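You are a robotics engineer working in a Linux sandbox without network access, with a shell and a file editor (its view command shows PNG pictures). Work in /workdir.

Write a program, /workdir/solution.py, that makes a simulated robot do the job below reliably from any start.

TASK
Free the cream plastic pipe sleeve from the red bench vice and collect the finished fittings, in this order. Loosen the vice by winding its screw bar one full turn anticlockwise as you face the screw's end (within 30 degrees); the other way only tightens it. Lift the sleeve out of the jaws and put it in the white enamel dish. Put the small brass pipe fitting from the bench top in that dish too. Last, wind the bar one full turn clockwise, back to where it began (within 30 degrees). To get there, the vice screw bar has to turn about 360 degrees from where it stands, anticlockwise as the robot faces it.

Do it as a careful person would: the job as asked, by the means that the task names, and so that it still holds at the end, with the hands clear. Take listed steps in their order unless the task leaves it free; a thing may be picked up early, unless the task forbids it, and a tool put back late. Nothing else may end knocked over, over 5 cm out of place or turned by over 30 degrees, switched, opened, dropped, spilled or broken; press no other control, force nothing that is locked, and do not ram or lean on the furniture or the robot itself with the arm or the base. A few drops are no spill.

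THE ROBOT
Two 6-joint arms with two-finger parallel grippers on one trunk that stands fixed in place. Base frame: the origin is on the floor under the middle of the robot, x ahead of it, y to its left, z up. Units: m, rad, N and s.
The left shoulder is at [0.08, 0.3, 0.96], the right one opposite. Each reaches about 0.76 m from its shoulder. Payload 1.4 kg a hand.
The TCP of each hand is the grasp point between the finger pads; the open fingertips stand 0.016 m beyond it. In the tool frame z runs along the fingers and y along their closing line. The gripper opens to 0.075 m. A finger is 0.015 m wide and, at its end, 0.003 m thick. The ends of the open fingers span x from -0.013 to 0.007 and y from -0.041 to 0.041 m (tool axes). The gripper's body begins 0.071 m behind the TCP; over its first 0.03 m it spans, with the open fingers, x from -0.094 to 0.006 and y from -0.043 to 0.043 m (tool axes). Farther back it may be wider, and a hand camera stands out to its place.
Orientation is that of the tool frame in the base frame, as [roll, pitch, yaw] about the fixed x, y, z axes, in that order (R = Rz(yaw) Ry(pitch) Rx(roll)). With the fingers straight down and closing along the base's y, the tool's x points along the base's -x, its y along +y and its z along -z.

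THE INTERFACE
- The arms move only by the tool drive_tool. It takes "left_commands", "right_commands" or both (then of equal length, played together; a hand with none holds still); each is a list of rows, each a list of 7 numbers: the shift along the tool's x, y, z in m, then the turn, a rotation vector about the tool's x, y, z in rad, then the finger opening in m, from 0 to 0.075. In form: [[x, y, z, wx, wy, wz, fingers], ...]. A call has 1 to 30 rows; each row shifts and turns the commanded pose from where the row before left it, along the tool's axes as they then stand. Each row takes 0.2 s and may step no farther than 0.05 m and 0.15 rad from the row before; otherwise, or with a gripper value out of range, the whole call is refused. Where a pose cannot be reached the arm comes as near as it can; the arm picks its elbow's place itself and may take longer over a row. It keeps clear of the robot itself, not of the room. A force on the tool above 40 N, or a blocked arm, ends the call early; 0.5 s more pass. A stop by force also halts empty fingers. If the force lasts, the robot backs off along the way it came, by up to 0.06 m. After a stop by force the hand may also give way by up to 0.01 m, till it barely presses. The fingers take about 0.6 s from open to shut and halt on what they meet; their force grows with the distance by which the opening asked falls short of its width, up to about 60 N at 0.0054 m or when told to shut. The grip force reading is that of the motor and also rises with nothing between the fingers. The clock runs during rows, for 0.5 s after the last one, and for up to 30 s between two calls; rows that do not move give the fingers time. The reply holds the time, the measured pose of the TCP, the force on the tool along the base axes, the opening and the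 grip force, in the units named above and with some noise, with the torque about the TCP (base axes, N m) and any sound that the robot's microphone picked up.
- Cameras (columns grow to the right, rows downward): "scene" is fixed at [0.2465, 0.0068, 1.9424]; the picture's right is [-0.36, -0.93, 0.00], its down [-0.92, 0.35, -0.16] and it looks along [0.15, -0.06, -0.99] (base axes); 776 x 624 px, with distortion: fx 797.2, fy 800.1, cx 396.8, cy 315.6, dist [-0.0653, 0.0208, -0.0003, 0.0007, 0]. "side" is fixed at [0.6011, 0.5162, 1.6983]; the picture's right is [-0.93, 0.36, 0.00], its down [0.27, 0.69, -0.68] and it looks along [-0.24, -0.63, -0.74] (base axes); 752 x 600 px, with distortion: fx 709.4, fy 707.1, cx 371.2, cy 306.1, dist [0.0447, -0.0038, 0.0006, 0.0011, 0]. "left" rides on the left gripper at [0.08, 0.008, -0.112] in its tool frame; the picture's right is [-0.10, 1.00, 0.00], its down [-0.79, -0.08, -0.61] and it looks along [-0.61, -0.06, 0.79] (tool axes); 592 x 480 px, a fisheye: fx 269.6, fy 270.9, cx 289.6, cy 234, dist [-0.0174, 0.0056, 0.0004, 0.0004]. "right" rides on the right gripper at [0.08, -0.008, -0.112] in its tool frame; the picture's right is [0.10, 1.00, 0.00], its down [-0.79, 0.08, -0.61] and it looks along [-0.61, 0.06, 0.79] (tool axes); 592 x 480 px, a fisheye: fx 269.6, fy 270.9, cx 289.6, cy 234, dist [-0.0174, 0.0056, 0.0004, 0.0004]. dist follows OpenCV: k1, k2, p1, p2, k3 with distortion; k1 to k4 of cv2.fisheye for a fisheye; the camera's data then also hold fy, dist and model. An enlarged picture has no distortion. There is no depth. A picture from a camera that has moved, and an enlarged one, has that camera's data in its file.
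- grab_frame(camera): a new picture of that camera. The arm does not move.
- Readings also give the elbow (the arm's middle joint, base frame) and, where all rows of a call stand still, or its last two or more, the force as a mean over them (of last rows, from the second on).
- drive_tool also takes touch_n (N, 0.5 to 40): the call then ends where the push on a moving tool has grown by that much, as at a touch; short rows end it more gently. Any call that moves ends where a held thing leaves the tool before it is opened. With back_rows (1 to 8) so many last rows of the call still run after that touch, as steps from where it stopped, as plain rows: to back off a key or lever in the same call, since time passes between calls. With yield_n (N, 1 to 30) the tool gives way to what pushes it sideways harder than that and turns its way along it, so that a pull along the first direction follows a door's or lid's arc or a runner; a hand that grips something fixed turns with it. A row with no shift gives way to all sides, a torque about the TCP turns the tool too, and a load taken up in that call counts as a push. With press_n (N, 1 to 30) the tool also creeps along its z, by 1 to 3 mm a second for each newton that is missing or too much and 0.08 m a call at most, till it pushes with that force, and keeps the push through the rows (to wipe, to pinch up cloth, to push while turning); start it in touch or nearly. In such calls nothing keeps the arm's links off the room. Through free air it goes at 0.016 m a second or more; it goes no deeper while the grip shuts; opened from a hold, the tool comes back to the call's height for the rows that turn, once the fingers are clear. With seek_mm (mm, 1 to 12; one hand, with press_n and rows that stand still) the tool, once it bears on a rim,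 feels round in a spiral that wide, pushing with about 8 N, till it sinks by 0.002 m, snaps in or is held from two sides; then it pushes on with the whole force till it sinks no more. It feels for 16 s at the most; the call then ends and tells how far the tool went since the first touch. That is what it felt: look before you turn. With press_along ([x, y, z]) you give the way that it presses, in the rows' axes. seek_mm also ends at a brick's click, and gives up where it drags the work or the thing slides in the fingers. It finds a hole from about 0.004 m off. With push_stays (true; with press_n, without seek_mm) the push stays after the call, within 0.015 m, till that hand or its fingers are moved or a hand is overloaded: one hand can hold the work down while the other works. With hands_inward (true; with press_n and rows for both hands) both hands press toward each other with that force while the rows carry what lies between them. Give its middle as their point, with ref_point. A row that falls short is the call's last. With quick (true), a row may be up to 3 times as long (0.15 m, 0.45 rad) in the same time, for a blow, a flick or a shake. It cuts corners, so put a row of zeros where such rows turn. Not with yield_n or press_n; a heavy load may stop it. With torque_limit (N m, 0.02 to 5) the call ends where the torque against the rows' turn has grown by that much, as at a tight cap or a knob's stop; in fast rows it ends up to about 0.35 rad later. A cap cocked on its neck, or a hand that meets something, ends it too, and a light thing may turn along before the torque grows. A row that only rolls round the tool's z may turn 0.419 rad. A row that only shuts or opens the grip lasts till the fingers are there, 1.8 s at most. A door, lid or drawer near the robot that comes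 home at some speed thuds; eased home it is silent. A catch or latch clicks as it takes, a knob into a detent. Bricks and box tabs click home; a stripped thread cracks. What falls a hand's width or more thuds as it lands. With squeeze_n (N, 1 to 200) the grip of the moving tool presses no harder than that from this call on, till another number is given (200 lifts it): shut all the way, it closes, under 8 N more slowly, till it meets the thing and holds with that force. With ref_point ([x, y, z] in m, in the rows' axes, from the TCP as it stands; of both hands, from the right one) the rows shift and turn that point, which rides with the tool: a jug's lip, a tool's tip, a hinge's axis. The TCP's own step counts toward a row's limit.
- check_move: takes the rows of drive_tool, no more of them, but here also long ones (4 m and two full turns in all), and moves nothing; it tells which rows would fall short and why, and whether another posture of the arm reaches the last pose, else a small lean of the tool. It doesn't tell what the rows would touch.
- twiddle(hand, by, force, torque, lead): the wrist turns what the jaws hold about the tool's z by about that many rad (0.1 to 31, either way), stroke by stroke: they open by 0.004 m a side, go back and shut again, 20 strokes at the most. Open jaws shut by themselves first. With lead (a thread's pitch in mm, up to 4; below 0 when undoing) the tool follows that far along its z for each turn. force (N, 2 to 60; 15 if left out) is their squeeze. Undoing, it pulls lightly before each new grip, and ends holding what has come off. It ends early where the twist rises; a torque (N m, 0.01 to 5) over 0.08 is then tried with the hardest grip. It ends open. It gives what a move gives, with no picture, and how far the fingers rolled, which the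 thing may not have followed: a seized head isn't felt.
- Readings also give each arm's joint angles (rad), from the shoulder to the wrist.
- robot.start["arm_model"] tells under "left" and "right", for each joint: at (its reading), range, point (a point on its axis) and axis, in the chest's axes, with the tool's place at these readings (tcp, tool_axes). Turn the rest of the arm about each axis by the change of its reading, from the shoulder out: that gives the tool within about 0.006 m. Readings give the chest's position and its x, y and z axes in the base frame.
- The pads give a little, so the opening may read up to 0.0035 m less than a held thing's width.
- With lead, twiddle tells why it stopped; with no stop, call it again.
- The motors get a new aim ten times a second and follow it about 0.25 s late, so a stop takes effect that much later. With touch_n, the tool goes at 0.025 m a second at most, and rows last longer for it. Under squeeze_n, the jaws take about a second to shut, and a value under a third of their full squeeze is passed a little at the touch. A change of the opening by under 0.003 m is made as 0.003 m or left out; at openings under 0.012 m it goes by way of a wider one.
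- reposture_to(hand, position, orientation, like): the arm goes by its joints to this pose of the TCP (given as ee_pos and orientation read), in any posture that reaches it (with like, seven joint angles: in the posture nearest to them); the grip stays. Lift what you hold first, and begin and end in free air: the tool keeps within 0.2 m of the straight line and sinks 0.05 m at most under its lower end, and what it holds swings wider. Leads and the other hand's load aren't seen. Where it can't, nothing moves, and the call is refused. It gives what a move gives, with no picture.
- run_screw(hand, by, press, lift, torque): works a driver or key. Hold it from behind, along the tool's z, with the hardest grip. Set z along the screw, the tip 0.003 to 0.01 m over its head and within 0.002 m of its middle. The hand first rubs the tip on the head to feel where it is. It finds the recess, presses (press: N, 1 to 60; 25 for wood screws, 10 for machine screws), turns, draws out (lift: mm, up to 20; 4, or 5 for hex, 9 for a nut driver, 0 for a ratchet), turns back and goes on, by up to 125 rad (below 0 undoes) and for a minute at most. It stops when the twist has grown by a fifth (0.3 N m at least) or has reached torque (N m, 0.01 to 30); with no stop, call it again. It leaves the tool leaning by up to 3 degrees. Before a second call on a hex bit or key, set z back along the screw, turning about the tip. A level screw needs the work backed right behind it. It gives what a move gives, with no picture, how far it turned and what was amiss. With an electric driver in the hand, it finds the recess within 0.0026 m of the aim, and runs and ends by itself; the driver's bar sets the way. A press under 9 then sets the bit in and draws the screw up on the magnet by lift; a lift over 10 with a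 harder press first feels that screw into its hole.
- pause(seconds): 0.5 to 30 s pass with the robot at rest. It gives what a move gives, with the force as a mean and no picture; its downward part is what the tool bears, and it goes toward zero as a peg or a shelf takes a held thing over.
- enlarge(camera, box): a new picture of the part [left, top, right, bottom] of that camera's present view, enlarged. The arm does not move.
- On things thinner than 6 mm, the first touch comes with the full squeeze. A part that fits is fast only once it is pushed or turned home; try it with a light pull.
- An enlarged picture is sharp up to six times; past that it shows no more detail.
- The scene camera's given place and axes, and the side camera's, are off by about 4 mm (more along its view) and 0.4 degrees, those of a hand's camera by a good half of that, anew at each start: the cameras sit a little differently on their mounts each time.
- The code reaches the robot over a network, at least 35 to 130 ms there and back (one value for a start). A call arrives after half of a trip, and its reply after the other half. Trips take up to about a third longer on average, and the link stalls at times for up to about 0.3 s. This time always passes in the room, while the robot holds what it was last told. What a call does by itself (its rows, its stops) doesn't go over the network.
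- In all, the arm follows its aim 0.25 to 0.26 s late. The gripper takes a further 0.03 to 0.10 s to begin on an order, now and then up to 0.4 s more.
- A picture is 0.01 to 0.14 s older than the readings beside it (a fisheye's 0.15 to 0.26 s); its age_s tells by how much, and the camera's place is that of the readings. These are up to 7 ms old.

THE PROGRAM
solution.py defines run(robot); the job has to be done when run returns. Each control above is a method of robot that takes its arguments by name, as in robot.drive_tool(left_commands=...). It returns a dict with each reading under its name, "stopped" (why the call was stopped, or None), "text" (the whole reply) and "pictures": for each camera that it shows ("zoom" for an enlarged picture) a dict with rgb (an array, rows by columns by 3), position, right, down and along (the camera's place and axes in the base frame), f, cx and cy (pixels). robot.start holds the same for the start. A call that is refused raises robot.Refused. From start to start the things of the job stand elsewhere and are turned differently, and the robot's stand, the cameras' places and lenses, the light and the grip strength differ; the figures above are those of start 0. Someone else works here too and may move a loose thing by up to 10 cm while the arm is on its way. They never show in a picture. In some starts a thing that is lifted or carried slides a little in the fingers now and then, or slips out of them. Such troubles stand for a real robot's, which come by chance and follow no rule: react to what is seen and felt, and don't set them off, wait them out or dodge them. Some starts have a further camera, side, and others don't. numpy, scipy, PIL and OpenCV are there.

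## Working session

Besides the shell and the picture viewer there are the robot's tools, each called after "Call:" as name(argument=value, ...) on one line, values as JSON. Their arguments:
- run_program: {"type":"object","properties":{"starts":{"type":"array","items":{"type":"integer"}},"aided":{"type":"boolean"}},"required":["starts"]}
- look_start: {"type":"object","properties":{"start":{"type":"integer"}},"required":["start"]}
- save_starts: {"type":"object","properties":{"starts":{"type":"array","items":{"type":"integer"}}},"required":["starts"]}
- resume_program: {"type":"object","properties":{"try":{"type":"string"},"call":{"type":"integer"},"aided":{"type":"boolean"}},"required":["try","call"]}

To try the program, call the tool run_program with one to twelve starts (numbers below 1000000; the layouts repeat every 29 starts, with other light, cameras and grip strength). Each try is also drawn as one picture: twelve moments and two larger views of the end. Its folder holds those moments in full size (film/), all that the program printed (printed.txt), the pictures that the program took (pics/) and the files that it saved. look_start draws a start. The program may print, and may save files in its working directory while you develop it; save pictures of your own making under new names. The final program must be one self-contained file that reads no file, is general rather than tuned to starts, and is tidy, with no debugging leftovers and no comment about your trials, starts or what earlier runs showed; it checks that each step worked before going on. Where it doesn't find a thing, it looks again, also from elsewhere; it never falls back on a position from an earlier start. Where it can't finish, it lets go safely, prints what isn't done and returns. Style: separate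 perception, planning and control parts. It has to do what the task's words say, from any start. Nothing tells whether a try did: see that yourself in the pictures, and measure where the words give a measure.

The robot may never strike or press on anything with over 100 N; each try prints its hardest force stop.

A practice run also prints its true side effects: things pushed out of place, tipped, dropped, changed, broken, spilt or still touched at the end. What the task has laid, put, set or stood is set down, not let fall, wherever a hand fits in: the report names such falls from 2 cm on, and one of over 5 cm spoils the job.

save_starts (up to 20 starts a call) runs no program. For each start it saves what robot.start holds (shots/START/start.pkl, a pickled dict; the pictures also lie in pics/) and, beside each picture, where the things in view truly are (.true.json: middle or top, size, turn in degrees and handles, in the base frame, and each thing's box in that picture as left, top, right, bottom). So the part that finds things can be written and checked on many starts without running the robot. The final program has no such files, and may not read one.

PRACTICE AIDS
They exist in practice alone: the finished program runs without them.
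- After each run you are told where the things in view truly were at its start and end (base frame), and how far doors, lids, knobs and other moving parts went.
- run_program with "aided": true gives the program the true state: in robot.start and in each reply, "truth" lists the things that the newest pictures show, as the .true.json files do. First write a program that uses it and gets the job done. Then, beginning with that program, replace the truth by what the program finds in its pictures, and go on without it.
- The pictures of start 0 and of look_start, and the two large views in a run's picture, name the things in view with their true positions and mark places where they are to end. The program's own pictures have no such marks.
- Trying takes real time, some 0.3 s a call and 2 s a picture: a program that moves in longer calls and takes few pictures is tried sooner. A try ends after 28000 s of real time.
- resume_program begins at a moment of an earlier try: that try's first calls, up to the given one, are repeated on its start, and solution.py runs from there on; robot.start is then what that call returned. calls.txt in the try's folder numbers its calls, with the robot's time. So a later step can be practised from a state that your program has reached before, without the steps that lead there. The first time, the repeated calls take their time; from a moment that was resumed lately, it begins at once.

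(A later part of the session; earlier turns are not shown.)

Call:
run_program(starts=[3039,3040,3041,3042,3043,3044,3045,3046,3047,3048])

```text
start 3039: the program ran to its end; ended at 271 s after 142 calls; force stops 0; side effects: none; picture: runs/041_start3039/film.png
truly, at the start (base frame, m): vice screw bar middle [0.369, -0.149, 0.941], turned to 2160.0 degrees (shut 0.0, open 200.0); pvc sleeve middle [0.461, -0.151, 1.032], turned -1.0 degrees; enamel dish middle [0.565, 0.126, 0.914], turned 176.0 degrees; brass nipple middle [0.598, 0.389, 0.909], turned -154.0 degrees; vice jaw middle [0.444, -0.151, 0.965], slid to 0.036 (shut 0.0, open 0.08); pipe coupling middle [0.572, 0.52, 0.913], turned -1.0 degrees; light bulb middle [0.674, 0.277, 0.948], turned -1.0 degrees; compressor switch middle [0.563, -0.478, 0.707], turned to -0.0 degrees (shut 0.0, open 44.0); water pump pliers middle [0.683, 0.394, 0.741], turned -1.0 degrees; pipe coupling middle [0.576, 0.579, 0.913], turned -1.0 degrees; pliers drawer middle [0.691, 0.394, 0.748], slid to 0.0 (shut 0.0, open 0.3); compressor relief valve middle [0.562, -0.538, 0.698], slid to -0.0 (shut 0.0, open 0.003); blown light bulb middle [0.717, 0.186, 0.948], turned -1.0 degrees; light bulb middle [0.764, 0.275, 0.948], turned -1.0 degrees; pipe coupling middle [0.582, 0.634, 0.913], turned -1.0 degrees; pipe welder switch middle [0.686, 0.624, 0.946], turned to -0.0 degrees (shut 0.0, open 44.0)
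truly, at the end (base frame, m): vice screw bar middle [0.369, -0.149, 0.941], turned to 2160.6 degrees (shut 0.0, open 200.0); pvc sleeve middle [0.582, 0.13, 0.917], turned 34.0 degrees; enamel dish middle [0.565, 0.125, 0.914], turned 176.0 degrees; brass nipple middle [0.548, 0.107, 0.913], turned -151.0 degrees; vice jaw middle [0.444, -0.151, 0.965], slid to 0.036 (shut 0.0, open 0.08); pipe coupling middle [0.572, 0.52, 0.913], turned -1.0 degrees; light bulb middle [0.674, 0.277, 0.948], turned -1.0 degrees
truly, parts that move: vice screw bar turns from 0 (shut) to 200 (open) degrees: 2160 at the start, 2160 to 2516.6 on the way, 2160.6 at the end; vice jaw slides from 0 (shut) to 80 (open) mm: 36 at the start, 36 to 41.9 on the way, 36 at the end; compressor switch turns from 0 (shut) to 44 (open) degrees: -0 at the start, -0 to -0 on the way, -0 at the end; pliers drawer slides from 0 (shut) to 300 (open) mm: 0 at the start, 0 to 0 on the way, 0 at the end; compressor relief valve slides from 0 (shut) to 3 (open) mm: -0 at the start, -0 to -0 on the way, -0 at the end; pipe welder switch turns from 0 (shut) to 44 (open) degrees: -0 at the start, -0 to -0 on the way, -0 at the end; bench grinder switch turns from -7 (shut) to 7 (open) degrees: -7 at the start, -7 to -7 on the way, -7 at the end; lamp tester button slides from 0 (shut) to 3 (open) mm: -0 at the start, -0 to -0 on the way, -0 at the end
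Collecting the brass fitting: it is not seen where it was.

start 3040: the program ran to its end; ended at 230 s after 118 calls; force stops 0; side effects: none; picture: runs/041_start3040/film.png
truly, at the start (base frame, m): vice screw bar middle [0.349, 0.155, 0.942], turned to 2160.0 degrees (shut 0.0, open 200.0); pvc sleeve middle [0.42, 0.214, 1.032], turned 40.0 degrees; enamel dish middle [0.415, 0.408, 0.914], turned -172.0 degrees; brass nipple middle [0.239, 0.597, 0.91], turned -34.0 degrees; light bulb middle [0.378, 0.661, 0.949], turned 40.0 degrees; blown light bulb middle [0.47, 0.621, 0.949], turned 40.0 degrees; vice jaw middle [0.407, 0.203, 0.966], slid to 0.036 (shut 0.0, open 0.08); light bulb middle [0.447, 0.719, 0.949], turned 40.0 degrees; pipe coupling middle [0.062, 0.793, 0.914], turned 40.0 degrees; pliers drawer middle [0.235, 0.776, 0.748], slid to 0.0 (shut 0.0, open 0.3); pipe coupling middle [0.027, 0.84, 0.914], turned 40.0 degrees
truly, at the end (base frame, m): vice screw bar middle [0.349, 0.155, 0.942], turned to 2158.9 degrees (shut 0.0, open 200.0); pvc sleeve middle [0.428, 0.409, 0.917], turned 91.0 degrees; enamel dish middle [0.415, 0.408, 0.914], turned -172.0 degrees; brass nipple middle [0.392, 0.41, 0.913], turned -89.0 degrees; vice jaw middle [0.407, 0.203, 0.966], slid to 0.036 (shut 0.0, open 0.08); light bulb middle [0.378, 0.661, 0.949], turned 40.0 degrees; blown light bulb middle [0.47, 0.621, 0.949], turned 40.0 degrees
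truly, parts that move: vice screw bar turns from 0 (shut) to 200 (open) degrees: 2160 at the start, 2158.9 to 2520.8 on the way, 2158.9 at the end; vice jaw slides from 0 (shut) to 80 (open) mm: 36 at the start, 36 to 42 on the way, 36 at the end; pliers drawer slides from 0 (shut) to 300 (open) mm: 0 at the start, 0 to 0 on the way, 0 at the end; compressor switch turns from 0 (shut) to 44 (open) degrees: -0 at the start, -0 to -0 on the way, -0 at the end; bench grinder wheels turns from 0 (shut) to 180 (open) degrees: 0 at the start, 0 to 0 on the way, 0 at the end; pipe welder switch turns from 0 (shut) to 44 (open) degrees: -0 at the start, -0 to -0 on the way, -0 at the end; lamp tester button slides from 0 (shut) to 3 (open) mm: -0 at the start, -0 to -0 on the way, -0 at the end; bench grinder switch turns from -7 (shut) to 7 (open) degrees: -7 at the start, -7 to -7 on the way, -7 at the end

start 3041: the program ran to its end; ended at 280 s after 138 calls; force stops 0; side effects: none; picture: runs/041_start3041/film.png
truly, at the start (base frame, m): vice screw bar middle [0.358, 0.165, 0.944], turned to 2160.0 degrees (shut 0.0, open 200.0); pvc sleeve middle [0.425, 0.229, 1.034], turned 43.0 degrees; enamel dish middle [0.46, 0.468, 0.916], turned -105.0 degrees; brass nipple middle [0.119, 0.611, 0.911], turned -38.0 degrees; blown light bulb middle [0.355, 0.665, 0.951], turned 44.0 degrees; light bulb middle [0.26, 0.699, 0.951], turned 44.0 degrees; vice jaw middle [0.413, 0.217, 0.968], slid to 0.036 (shut 0.0, open 0.08); light bulb middle [0.325, 0.761, 0.951], turned 44.0 degrees; pipe coupling middle [0.031, 0.784, 0.916], turned 44.0 degrees; pliers drawer middle [0.204, 0.778, 0.75], slid to 0.0 (shut 0.0, open 0.3)
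truly, at the end (base frame, m): vice screw bar middle [0.358, 0.165, 0.944], turned to 2157.3 degrees (shut 0.0, open 200.0); pvc sleeve middle [0.477, 0.477, 0.919], turned -48.0 degrees; enamel dish middle [0.461, 0.468, 0.916], turned -105.0 degrees; brass nipple middle [0.433, 0.453, 0.915], turned -71.0 degrees; vice jaw middle [0.413, 0.217, 0.968], slid to 0.036 (shut 0.0, open 0.08); blown light bulb middle [0.355, 0.665, 0.951], turned 44.0 degrees; light bulb middle [0.26, 0.699, 0.951], turned 44.0 degrees
truly, parts that move: vice screw bar turns from 0 (shut) to 200 (open) degrees: 2160 at the start, 2157.3 to 2520.1 on the way, 2157.3 at the end; vice jaw slides from 0 (shut) to 80 (open) mm: 36 at the start, 36 to 42 on the way, 36 at the end; pliers drawer slides from 0 (shut) to 300 (open) mm: 0 at the start, 0 to 0 on the way, 0 at the end; compressor switch turns from 0 (shut) to 44 (open) degrees: -0 at the start, -0 to -0 on the way, -0 at the end; bench grinder switch turns from -7 (shut) to 7 (open) degrees: -7 at the start, -7 to -7 on the way, -7 at the end; bench grinder wheels turns from 0 (shut) to 180 (open) degrees: 0 at the start, 0 to 0 on the way, 0 at the end; lamp tester button slides from 0 (shut) to 3 (open) mm: -0 at the start, -0 to -0 on the way, -0 at the end; pipe welder switch turns from 0 (shut) to 44 (open) degrees: -0 at the start, -0 to -0 on the way, -0 at the end
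Collecting the brass fitting: it is not in the fingers.

start 3042: the program ran to its end; ended at 257 s after 131 calls; force stops 0; side effects: none; picture: runs/041_start3042/film.png
truly, at the start (base frame, m): vice screw bar middle [0.412, -0.151, 0.949], turned to 2160.0 degrees (shut 0.0, open 200.0); pvc sleeve middle [0.504, -0.145, 1.039], turned 4.0 degrees; enamel dish middle [0.553, 0.109, 0.921], turned -20.0 degrees; brass nipple middle [0.53, 0.464, 0.916], turned -46.0 degrees; vice jaw middle [0.487, -0.146, 0.973], slid to 0.036 (shut 0.0, open 0.08); pipe coupling middle [0.553, 0.534, 0.921], turned 4.0 degrees; light bulb middle [0.676, 0.314, 0.956], turned 4.0 degrees; pipe coupling middle [0.552, 0.593, 0.921], turned 4.0 degrees; pliers drawer middle [0.683, 0.419, 0.755], slid to 0.0 (shut 0.0, open 0.3); blown light bulb middle [0.728, 0.228, 0.956], turned 4.0 degrees; pliers middle [0.669, 0.511, 0.749], turned 4.0 degrees; compressor relief valve middle [0.64, -0.521, 0.705], slid to -0.0 (shut 0.0, open 0.003); light bulb middle [0.766, 0.321, 0.956], turned 4.0 degrees; pipe coupling middle [0.553, 0.648, 0.921], turned 4.0 degrees; pipe welder switch middle [0.657, 0.648, 0.953], turned to -0.0 degrees (shut 0.0, open 44.0)
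truly, at the end (base frame, m): vice screw bar middle [0.412, -0.151, 0.949], turned to 2161.9 degrees (shut 0.0, open 200.0); pvc sleeve middle [0.572, 0.108, 0.924], turned -72.0 degrees; enamel dish middle [0.553, 0.109, 0.921], turned -20.0 degrees; brass nipple middle [0.533, 0.11, 0.92], turned -89.0 degrees; vice jaw middle [0.487, -0.146, 0.973], slid to 0.036 (shut 0.0, open 0.08); pipe coupling middle [0.553, 0.534, 0.921], turned 4.0 degrees
truly, parts that move: vice screw bar turns from 0 (shut) to 200 (open) degrees: 2160 at the start, 2160 to 2519.5 on the way, 2161.9 at the end; vice jaw slides from 0 (shut) to 80 (open) mm: 36 at the start, 36 to 42 on the way, 36 at the end; pliers drawer slides from 0 (shut) to 300 (open) mm: 0 at the start, 0 to 0 on the way, 0 at the end; compressor relief valve slides from 0 (shut) to 3 (open) mm: -0 at the start, -0 to -0 on the way, -0 at the end; pipe welder switch turns from 0 (shut) to 44 (open) degrees: -0 at the start, -0 to -0 on the way, -0 at the end; compressor switch turns from 0 (shut) to 44 (open) degrees: -0 at the start, -0 to -0 on the way, -0 at the end; bench grinder switch turns from -7 (shut) to 7 (open) degrees: -7 at the start, -7 to -7 on the way, -7 at the end; lamp tester button slides from 0 (shut) to 3 (open) mm: -0 at the start, -0 to -0 on the way, -0 at the end

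start 3043: the program ran to its end; ended at 232 s after 121 calls; force stops 0; side effects: none; picture: runs/041_start3043/film.png
truly, at the start (base frame, m): vice screw bar middle [0.403, -0.097, 0.941], turned to 2160.0 degrees (shut 0.0, open 200.0); pvc sleeve middle [0.495, -0.094, 1.031], turned 2.0 degrees; enamel dish middle [0.577, 0.074, 0.913], turned -19.0 degrees; brass nipple middle [0.534, 0.335, 0.909], turned -79.0 degrees; vice jaw middle [0.478, -0.095, 0.965], slid to 0.036 (shut 0.0, open 0.08); compressor switch middle [0.613, -0.416, 0.706], turned to -0.0 degrees (shut 0.0, open 44.0); pipe coupling middle [0.572, 0.582, 0.913], turned 2.0 degrees; compressor relief valve middle [0.615, -0.476, 0.698], slid to -0.0 (shut 0.0, open 0.003); light bulb middle [0.733, 0.283, 0.948], turned 2.0 degrees; pliers drawer middle [0.697, 0.462, 0.747], slid to 0.0 (shut 0.0, open 0.3); pipe coupling middle [0.574, 0.64, 0.913], turned 2.0 degrees; pliers middle [0.687, 0.554, 0.741], turned 2.0 degrees; blown light bulb middle [0.78, 0.194, 0.948], turned 2.0 degrees; light bulb middle [0.823, 0.285, 0.948], turned 2.0 degrees; pipe coupling middle [0.578, 0.696, 0.913], turned 2.0 degrees
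truly, at the end (base frame, m): vice screw bar middle [0.403, -0.097, 0.941], turned to 2161.5 degrees (shut 0.0, open 200.0); pvc sleeve middle [0.594, 0.065, 0.917], turned -74.0 degrees; enamel dish middle [0.577, 0.074, 0.913], turned -19.0 degrees; brass nipple middle [0.557, 0.094, 0.913], turned -123.0 degrees; vice jaw middle [0.478, -0.095, 0.965], slid to 0.036 (shut 0.0, open 0.08)
truly, parts that move: vice screw bar turns from 0 (shut) to 200 (open) degrees: 2160 at the start, 2160 to 2519.6 on the way, 2161.5 at the end; vice jaw slides from 0 (shut) to 80 (open) mm: 36 at the start, 36 to 42 on the way, 36 at the end; compressor switch turns from 0 (shut) to 44 (open) degrees: -0 at the start, -0 to -0 on the way, -0 at the end; compressor relief valve slides from 0 (shut) to 3 (open) mm: -0 at the start, -0 to -0 on the way, -0 at the end; pliers drawer slides from 0 (shut) to 300 (open) mm: 0 at the start, 0 to 0 on the way, 0 at the end; bench grinder switch turns from -7 (shut) to 7 (open) degrees: -7 at the start, -7 to -7 on the way, -7 at the end; bench grinder wheels turns from 0 (shut) to 180 (open) degrees: 0 at the start, 0 to 0 on the way, 0 at the end; pipe welder switch turns from 0 (shut) to 44 (open) degrees: -0 at the start, -0 to -0 on the way, -0 at the end

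start 3044: the program ran to its end; ended at 250 s after 132 calls; force stops 0; side effects: none; picture: runs/041_start3044/film.png
truly, at the start (base frame, m): vice screw bar middle [0.367, -0.219, 0.946], turned to 2160.0 degrees (shut 0.0, open 200.0); pvc sleeve middle [0.459, -0.225, 1.036], turned -4.0 degrees; enamel dish middle [0.562, 0.013, 0.918], turned -86.0 degrees; brass nipple middle [0.592, 0.223, 0.913], turned -92.0 degrees; vice jaw middle [0.442, -0.224, 0.97], slid to 0.036 (shut 0.0, open 0.08); pipe coupling middle [0.6, 0.441, 0.918], turned -4.0 degrees; pipe coupling middle [0.607, 0.499, 0.918], turned -4.0 degrees; compressor relief valve middle [0.542, -0.616, 0.702], slid to -0.0 (shut 0.0, open 0.003); light bulb middle [0.692, 0.202, 0.953], turned -4.0 degrees; water pump pliers middle [0.705, 0.31, 0.746], turned -4.0 degrees; pipe coupling middle [0.615, 0.554, 0.918], turned -4.0 degrees; pliers drawer middle [0.713, 0.31, 0.752], slid to 0.0 (shut 0.0, open 0.3); blown light bulb middle [0.731, 0.109, 0.953], turned -4.0 degrees; light bulb middle [0.782, 0.196, 0.953], turned -4.0 degrees; pipe welder switch middle [0.718, 0.54, 0.95], turned to -0.0 degrees (shut 0.0, open 44.0)
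truly, at the end (base frame, m): vice screw bar middle [0.367, -0.219, 0.946], turned to 2159.5 degrees (shut 0.0, open 200.0); pvc sleeve middle [0.578, 0.004, 0.921], turned 48.0 degrees; enamel dish middle [0.562, 0.013, 0.918], turned -86.0 degrees; brass nipple middle [0.543, 0.033, 0.917], turned -133.0 degrees; vice jaw middle [0.442, -0.224, 0.97], slid to 0.036 (shut 0.0, open 0.08); pipe coupling middle [0.6, 0.441, 0.918], turned -4.0 degrees; pipe coupling middle [0.607, 0.499, 0.918], turned -4.0 degrees
truly, parts that move: vice screw bar turns from 0 (shut) to 200 (open) degrees: 2160 at the start, 2159.5 to 2514.6 on the way, 2159.5 at the end; vice jaw slides from 0 (shut) to 80 (open) mm: 36 at the start, 36 to 41.9 on the way, 36 at the end; compressor relief valve slides from 0 (shut) to 3 (open) mm: -0 at the start, -0 to -0 on the way, -0 at the end; pliers drawer slides from 0 (shut) to 300 (open) mm: 0 at the start, 0 to 0 on the way, 0 at the end; pipe welder switch turns from 0 (shut) to 44 (open) degrees: -0 at the start, -0 to -0 on the way, -0 at the end; compressor switch turns from 0 (shut) to 44 (open) degrees: -0 at the start, -0 to -0 on the way, -0 at the end; bench grinder switch turns from -7 (shut) to 7 (open) degrees: -7 at the start, -7 to -7 on the way, -7 at the end; lamp tester button slides from 0 (shut) to 3 (open) mm: -0 at the start, -0 to -0 on the way, -0 at the end

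start 3045: the program ran to its end; ended at 246 s after 123 calls; force stops 0; side effects: none; picture: runs/041_start3045/film.png
truly, at the start (base frame, m): vice screw bar middle [0.374, -0.187, 0.943], turned to 2160.0 degrees (shut 0.0, open 200.0); pvc sleeve middle [0.466, -0.196, 1.033], turned -5.0 degrees; enamel dish middle [0.555, -0.023, 0.915], turned -96.0 degrees; brass nipple middle [0.58, 0.129, 0.911], turned -20.0 degrees; vice jaw middle [0.449, -0.194, 0.967], slid to 0.036 (shut 0.0, open 0.08); compressor switch middle [0.545, -0.529, 0.708], turned to -0.0 degrees (shut 0.0, open 44.0); pipe coupling middle [0.624, 0.466, 0.915], turned -5.0 degrees; light bulb middle [0.651, 0.159, 0.95], turned -5.0 degrees; compressor relief valve middle [0.539, -0.589, 0.7], slid to -0.0 (shut 0.0, open 0.003); pipe coupling middle [0.632, 0.524, 0.915], turned -5.0 degrees; water pump pliers middle [0.726, 0.332, 0.743], turned -5.0 degrees; pliers drawer middle [0.733, 0.332, 0.749], slid to 0.0 (shut 0.0, open 0.3); pipe coupling middle [0.642, 0.579, 0.915], turned -5.0 degrees; blown light bulb middle [0.688, 0.065, 0.95], turned -5.0 degrees; light bulb middle [0.741, 0.151, 0.95], turned -5.0 degrees; pipe welder switch middle [0.745, 0.562, 0.948], turned to -0.0 degrees (shut 0.0, open 44.0)
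truly, at the end (base frame, m): vice screw bar middle [0.374, -0.187, 0.943], turned to 2160.1 degrees (shut 0.0, open 200.0); pvc sleeve middle [0.573, -0.028, 0.919], turned 52.0 degrees; enamel dish middle [0.555, -0.023, 0.915], turned -96.0 degrees; brass nipple middle [0.54, -0.048, 0.914], turned -32.0 degrees; vice jaw middle [0.449, -0.194, 0.967], slid to 0.036 (shut 0.0, open 0.08); pipe coupling middle [0.624, 0.466, 0.915], turned -5.0 degrees; light bulb middle [0.651, 0.159, 0.95], turned -5.0 degrees
truly, parts that move: vice screw bar turns from 0 (shut) to 200 (open) degrees: 2160 at the start, 2160 to 2514.8 on the way, 2160.1 at the end; vice jaw slides from 0 (shut) to 80 (open) mm: 36 at the start, 36 to 41.9 on the way, 36 at the end; compressor switch turns from 0 (shut) to 44 (open) degrees: -0 at the start, -0 to -0 on the way, -0 at the end; compressor relief valve slides from 0 (shut) to 3 (open) mm: -0 at the start, -0 to -0 on the way, -0 at the end; pliers drawer slides from 0 (shut) to 300 (open) mm: 0 at the start, 0 to 0 on the way, 0 at the end; pipe welder switch turns from 0 (shut) to 44 (open) degrees: -0 at the start, -0 to -0 on the way, -0 at the end; bench grinder switch turns from -7 (shut) to 7 (open) degrees: -7 at the start, -7 to -7 on the way, -7 at the end; bench grinder wheels turns from 0 (shut) to 180 (open) degrees: 0 at the start, 0 to 0 on the way, 0 at the end

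start 3046: the program ran to its end; ended at 259 s after 135 calls; force stops 0; side effects: none; picture: runs/041_start3046/film.png
truly, at the start (base frame, m): vice screw bar middle [0.376, -0.161, 0.941], turned to 2160.0 degrees (shut 0.0, open 200.0); pvc sleeve middle [0.468, -0.169, 1.031], turned -5.0 degrees; enamel dish middle [0.548, -0.033, 0.913], turned -120.0 degrees; brass nipple middle [0.553, 0.294, 0.908], turned 35.0 degrees; vice jaw middle [0.451, -0.167, 0.965], slid to 0.036 (shut 0.0, open 0.08); pipe coupling middle [0.625, 0.493, 0.913], turned -5.0 degrees; compressor switch middle [0.547, -0.502, 0.706], turned to -0.0 degrees (shut 0.0, open 44.0); pipe coupling middle [0.634, 0.551, 0.913], turned -5.0 degrees; compressor relief valve middle [0.542, -0.562, 0.697], slid to -0.0 (shut 0.0, open 0.003); water pump pliers middle [0.727, 0.359, 0.741], turned -5.0 degrees; pliers drawer middle [0.735, 0.359, 0.747], slid to 0.0 (shut 0.0, open 0.3); light bulb middle [0.747, 0.177, 0.948], turned -5.0 degrees; pipe coupling middle [0.644, 0.606, 0.913], turned -5.0 degrees; blown light bulb middle [0.783, 0.083, 0.948], turned -5.0 degrees
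truly, at the end (base frame, m): vice screw bar middle [0.376, -0.161, 0.941], turned to 2158.3 degrees (shut 0.0, open 200.0); pvc sleeve middle [0.537, -0.029, 0.921], turned 25.0 degrees; enamel dish middle [0.548, -0.033, 0.913], turned -120.0 degrees; brass nipple middle [0.561, -0.057, 0.912], turned 51.0 degrees; vice jaw middle [0.451, -0.167, 0.965], slid to 0.036 (shut 0.0, open 0.08)
truly, parts that move: vice screw bar turns from 0 (shut) to 200 (open) degrees: 2160 at the start, 2158.3 to 2514 on the way, 2158.3 at the end; vice jaw slides from 0 (shut) to 80 (open) mm: 36 at the start, 36 to 41.9 on the way, 36 at the end; compressor switch turns from 0 (shut) to 44 (open) degrees: -0 at the start, -0 to -0 on the way, -0 at the end; compressor relief valve slides from 0 (shut) to 3 (open) mm: -0 at the start, -0 to -0 on the way, -0 at the end; pliers drawer slides from 0 (shut) to 300 (open) mm: 0 at the start, 0 to 0 on the way, 0 at the end; bench grinder switch turns from -7 (shut) to 7 (open) degrees: -7 at the start, -7 to -7 on the way, -7 at the end; lamp tester button slides from 0 (shut) to 3 (open) mm: -0 at the start, -0 to -0 on the way, -0 at the end; bench grinder wheels turns from 0 (shut) to 180 (open) degrees: 0 at the start, 0 to 0 on the way, 0 at the end

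start 3047: the program ran to its end; ended at 253 s after 128 calls; force stops 0; side effects: none; picture: runs/041_start3047/film.png
truly, at the start (base frame, m): vice screw bar middle [0.376, -0.179, 0.954], turned to 2160.0 degrees (shut 0.0, open 200.0); pvc sleeve middle [0.467, -0.186, 1.045], turned -5.0 degrees; enamel dish middle [0.547, 0.08, 0.927], turned -101.0 degrees; brass nipple middle [0.531, 0.25, 0.922], turned 11.0 degrees; vice jaw middle [0.45, -0.184, 0.978], slid to 0.036 (shut 0.0, open 0.08); pipe coupling middle [0.617, 0.478, 0.926], turned -5.0 degrees; compressor switch middle [0.55, -0.518, 0.72], turned to -0.0 degrees (shut 0.0, open 44.0); pipe coupling middle [0.625, 0.536, 0.926], turned -5.0 degrees; light bulb middle [0.703, 0.197, 0.961], turned -5.0 degrees; water pump pliers middle [0.721, 0.345, 0.754], turned -5.0 degrees; pliers drawer middle [0.728, 0.345, 0.761], slid to 0.0 (shut 0.0, open 0.3); compressor relief valve middle [0.545, -0.578, 0.711], slid to -0.0 (shut 0.0, open 0.003); pipe coupling middle [0.634, 0.591, 0.926], turned -5.0 degrees; blown light bulb middle [0.74, 0.103, 0.961], turned -5.0 degrees; light bulb middle [0.792, 0.189, 0.961], turned -5.0 degrees; pipe welder switch middle [0.737, 0.575, 0.959], turned to -0.0 degrees (shut 0.0, open 44.0)
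truly, at the end (base frame, m): vice screw bar middle [0.376, -0.179, 0.954], turned to 2161.1 degrees (shut 0.0, open 200.0); pvc sleeve middle [0.567, 0.082, 0.93], turned -3.0 degrees; enamel dish middle [0.548, 0.08, 0.927], turned -101.0 degrees; brass nipple middle [0.534, 0.081, 0.926], turned -85.0 degrees; vice jaw middle [0.45, -0.184, 0.978], slid to 0.036 (shut 0.0, open 0.08); pipe coupling middle [0.617, 0.478, 0.926], turned -5.0 degrees
truly, parts that move: vice screw bar turns from 0 (shut) to 200 (open) degrees: 2160 at the start, 2160 to 2516.4 on the way, 2161.1 at the end; vice jaw slides from 0 (shut) to 80 (open) mm: 36 at the start, 36 to 41.9 on the way, 36 at the end; compressor switch turns from 0 (shut) to 44 (open) degrees: -0 at the start, -0 to -0 on the way, -0 at the end; pliers drawer slides from 0 (shut) to 300 (open) mm: 0 at the start, 0 to 0 on the way, 0 at the end; compressor relief valve slides from 0 (shut) to 3 (open) mm: -0 at the start, -0 to -0 on the way, -0 at the end; pipe welder switch turns from 0 (shut) to 44 (open) degrees: -0 at the start, -0 to -0 on the way, -0 at the end; bench grinder switch turns from -7 (shut) to 7 (open) degrees: -7 at the start, -7 to -7 on the way, -7 at the end; lamp tester button slides from 0 (shut) to 3 (open) mm: -0 at the start, -0 to -0 on the way, -0 at the end

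start 3048: the program ran to its end; ended at 20 s after 16 calls; force stops 0; side effects: none; picture: runs/041_start3048/film.png
truly, at the start (base frame, m): vice screw bar middle [0.422, -0.292, 0.949], turned to 2160.0 degrees (shut 0.0, open 200.0); pvc sleeve middle [0.514, -0.294, 1.04], turned -1.0 degrees; enamel dish middle [0.734, -0.231, 0.922], turned -55.0 degrees; brass nipple middle [0.554, 0.221, 0.917], turned 143.0 degrees; vice jaw middle [0.497, -0.293, 0.973], slid to 0.036 (shut 0.0, open 0.08); pipe coupling middle [0.622, 0.378, 0.921], turned -1.0 degrees; pipe coupling middle [0.626, 0.437, 0.921], turned -1.0 degrees; pipe coupling middle [0.632, 0.492, 0.921], turned -1.0 degrees; pliers middle [0.735, 0.345, 0.749], turned -1.0 degrees; water pump pliers middle [0.734, 0.252, 0.749], turned -1.0 degrees; light bulb middle [0.673, 0.074, 0.956], turned -1.0 degrees; pliers drawer middle [0.741, 0.253, 0.756], slid to 0.0 (shut 0.0, open 0.3); pipe welder switch middle [0.735, 0.483, 0.954], turned to -0.0 degrees (shut 0.0, open 44.0); cross screwdriver middle [0.599, 0.655, 0.919], turned 79.0 degrees; light bulb middle [0.763, 0.072, 0.956], turned -1.0 degrees
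truly, at the end (base frame, m): vice screw bar middle [0.422, -0.292, 0.949], turned to 2160.0 degrees (shut 0.0, open 200.0); pvc sleeve middle [0.514, -0.294, 1.04], turned -1.0 degrees; enamel dish middle [0.734, -0.231, 0.922], turned -55.0 degrees; brass nipple middle [0.554, 0.221, 0.917], turned 143.0 degrees; vice jaw middle [0.497, -0.293, 0.973], slid to 0.036 (shut 0.0, open 0.08); pipe coupling middle [0.622, 0.378, 0.921], turned -1.0 degrees; pipe coupling middle [0.626, 0.437, 0.921], turned -1.0 degrees
truly, parts that move: vice screw bar turns from 0 (shut) to 200 (open) degrees: 2160 at the start, 2160 to 2160 on the way, 2160 at the end; vice jaw slides from 0 (shut) to 80 (open) mm: 36 at the start, 36 to 36 on the way, 36 at the end; pliers drawer slides from 0 (shut) to 300 (open) mm: 0 at the start, 0 to 0 on the way, 0 at the end; pipe welder switch turns from 0 (shut) to 44 (open) degrees: -0 at the start, -0 to -0 on the way, -0 at the end
Not done: find the vice, loosen the vice, put the sleeve in the dish, put the brass fitting in the dish, wind the bar back, take the hands clear (stopped in row 6 (right hand): the arm was blocked (forearm on something outside); the commanded pose is now the measured one).
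```

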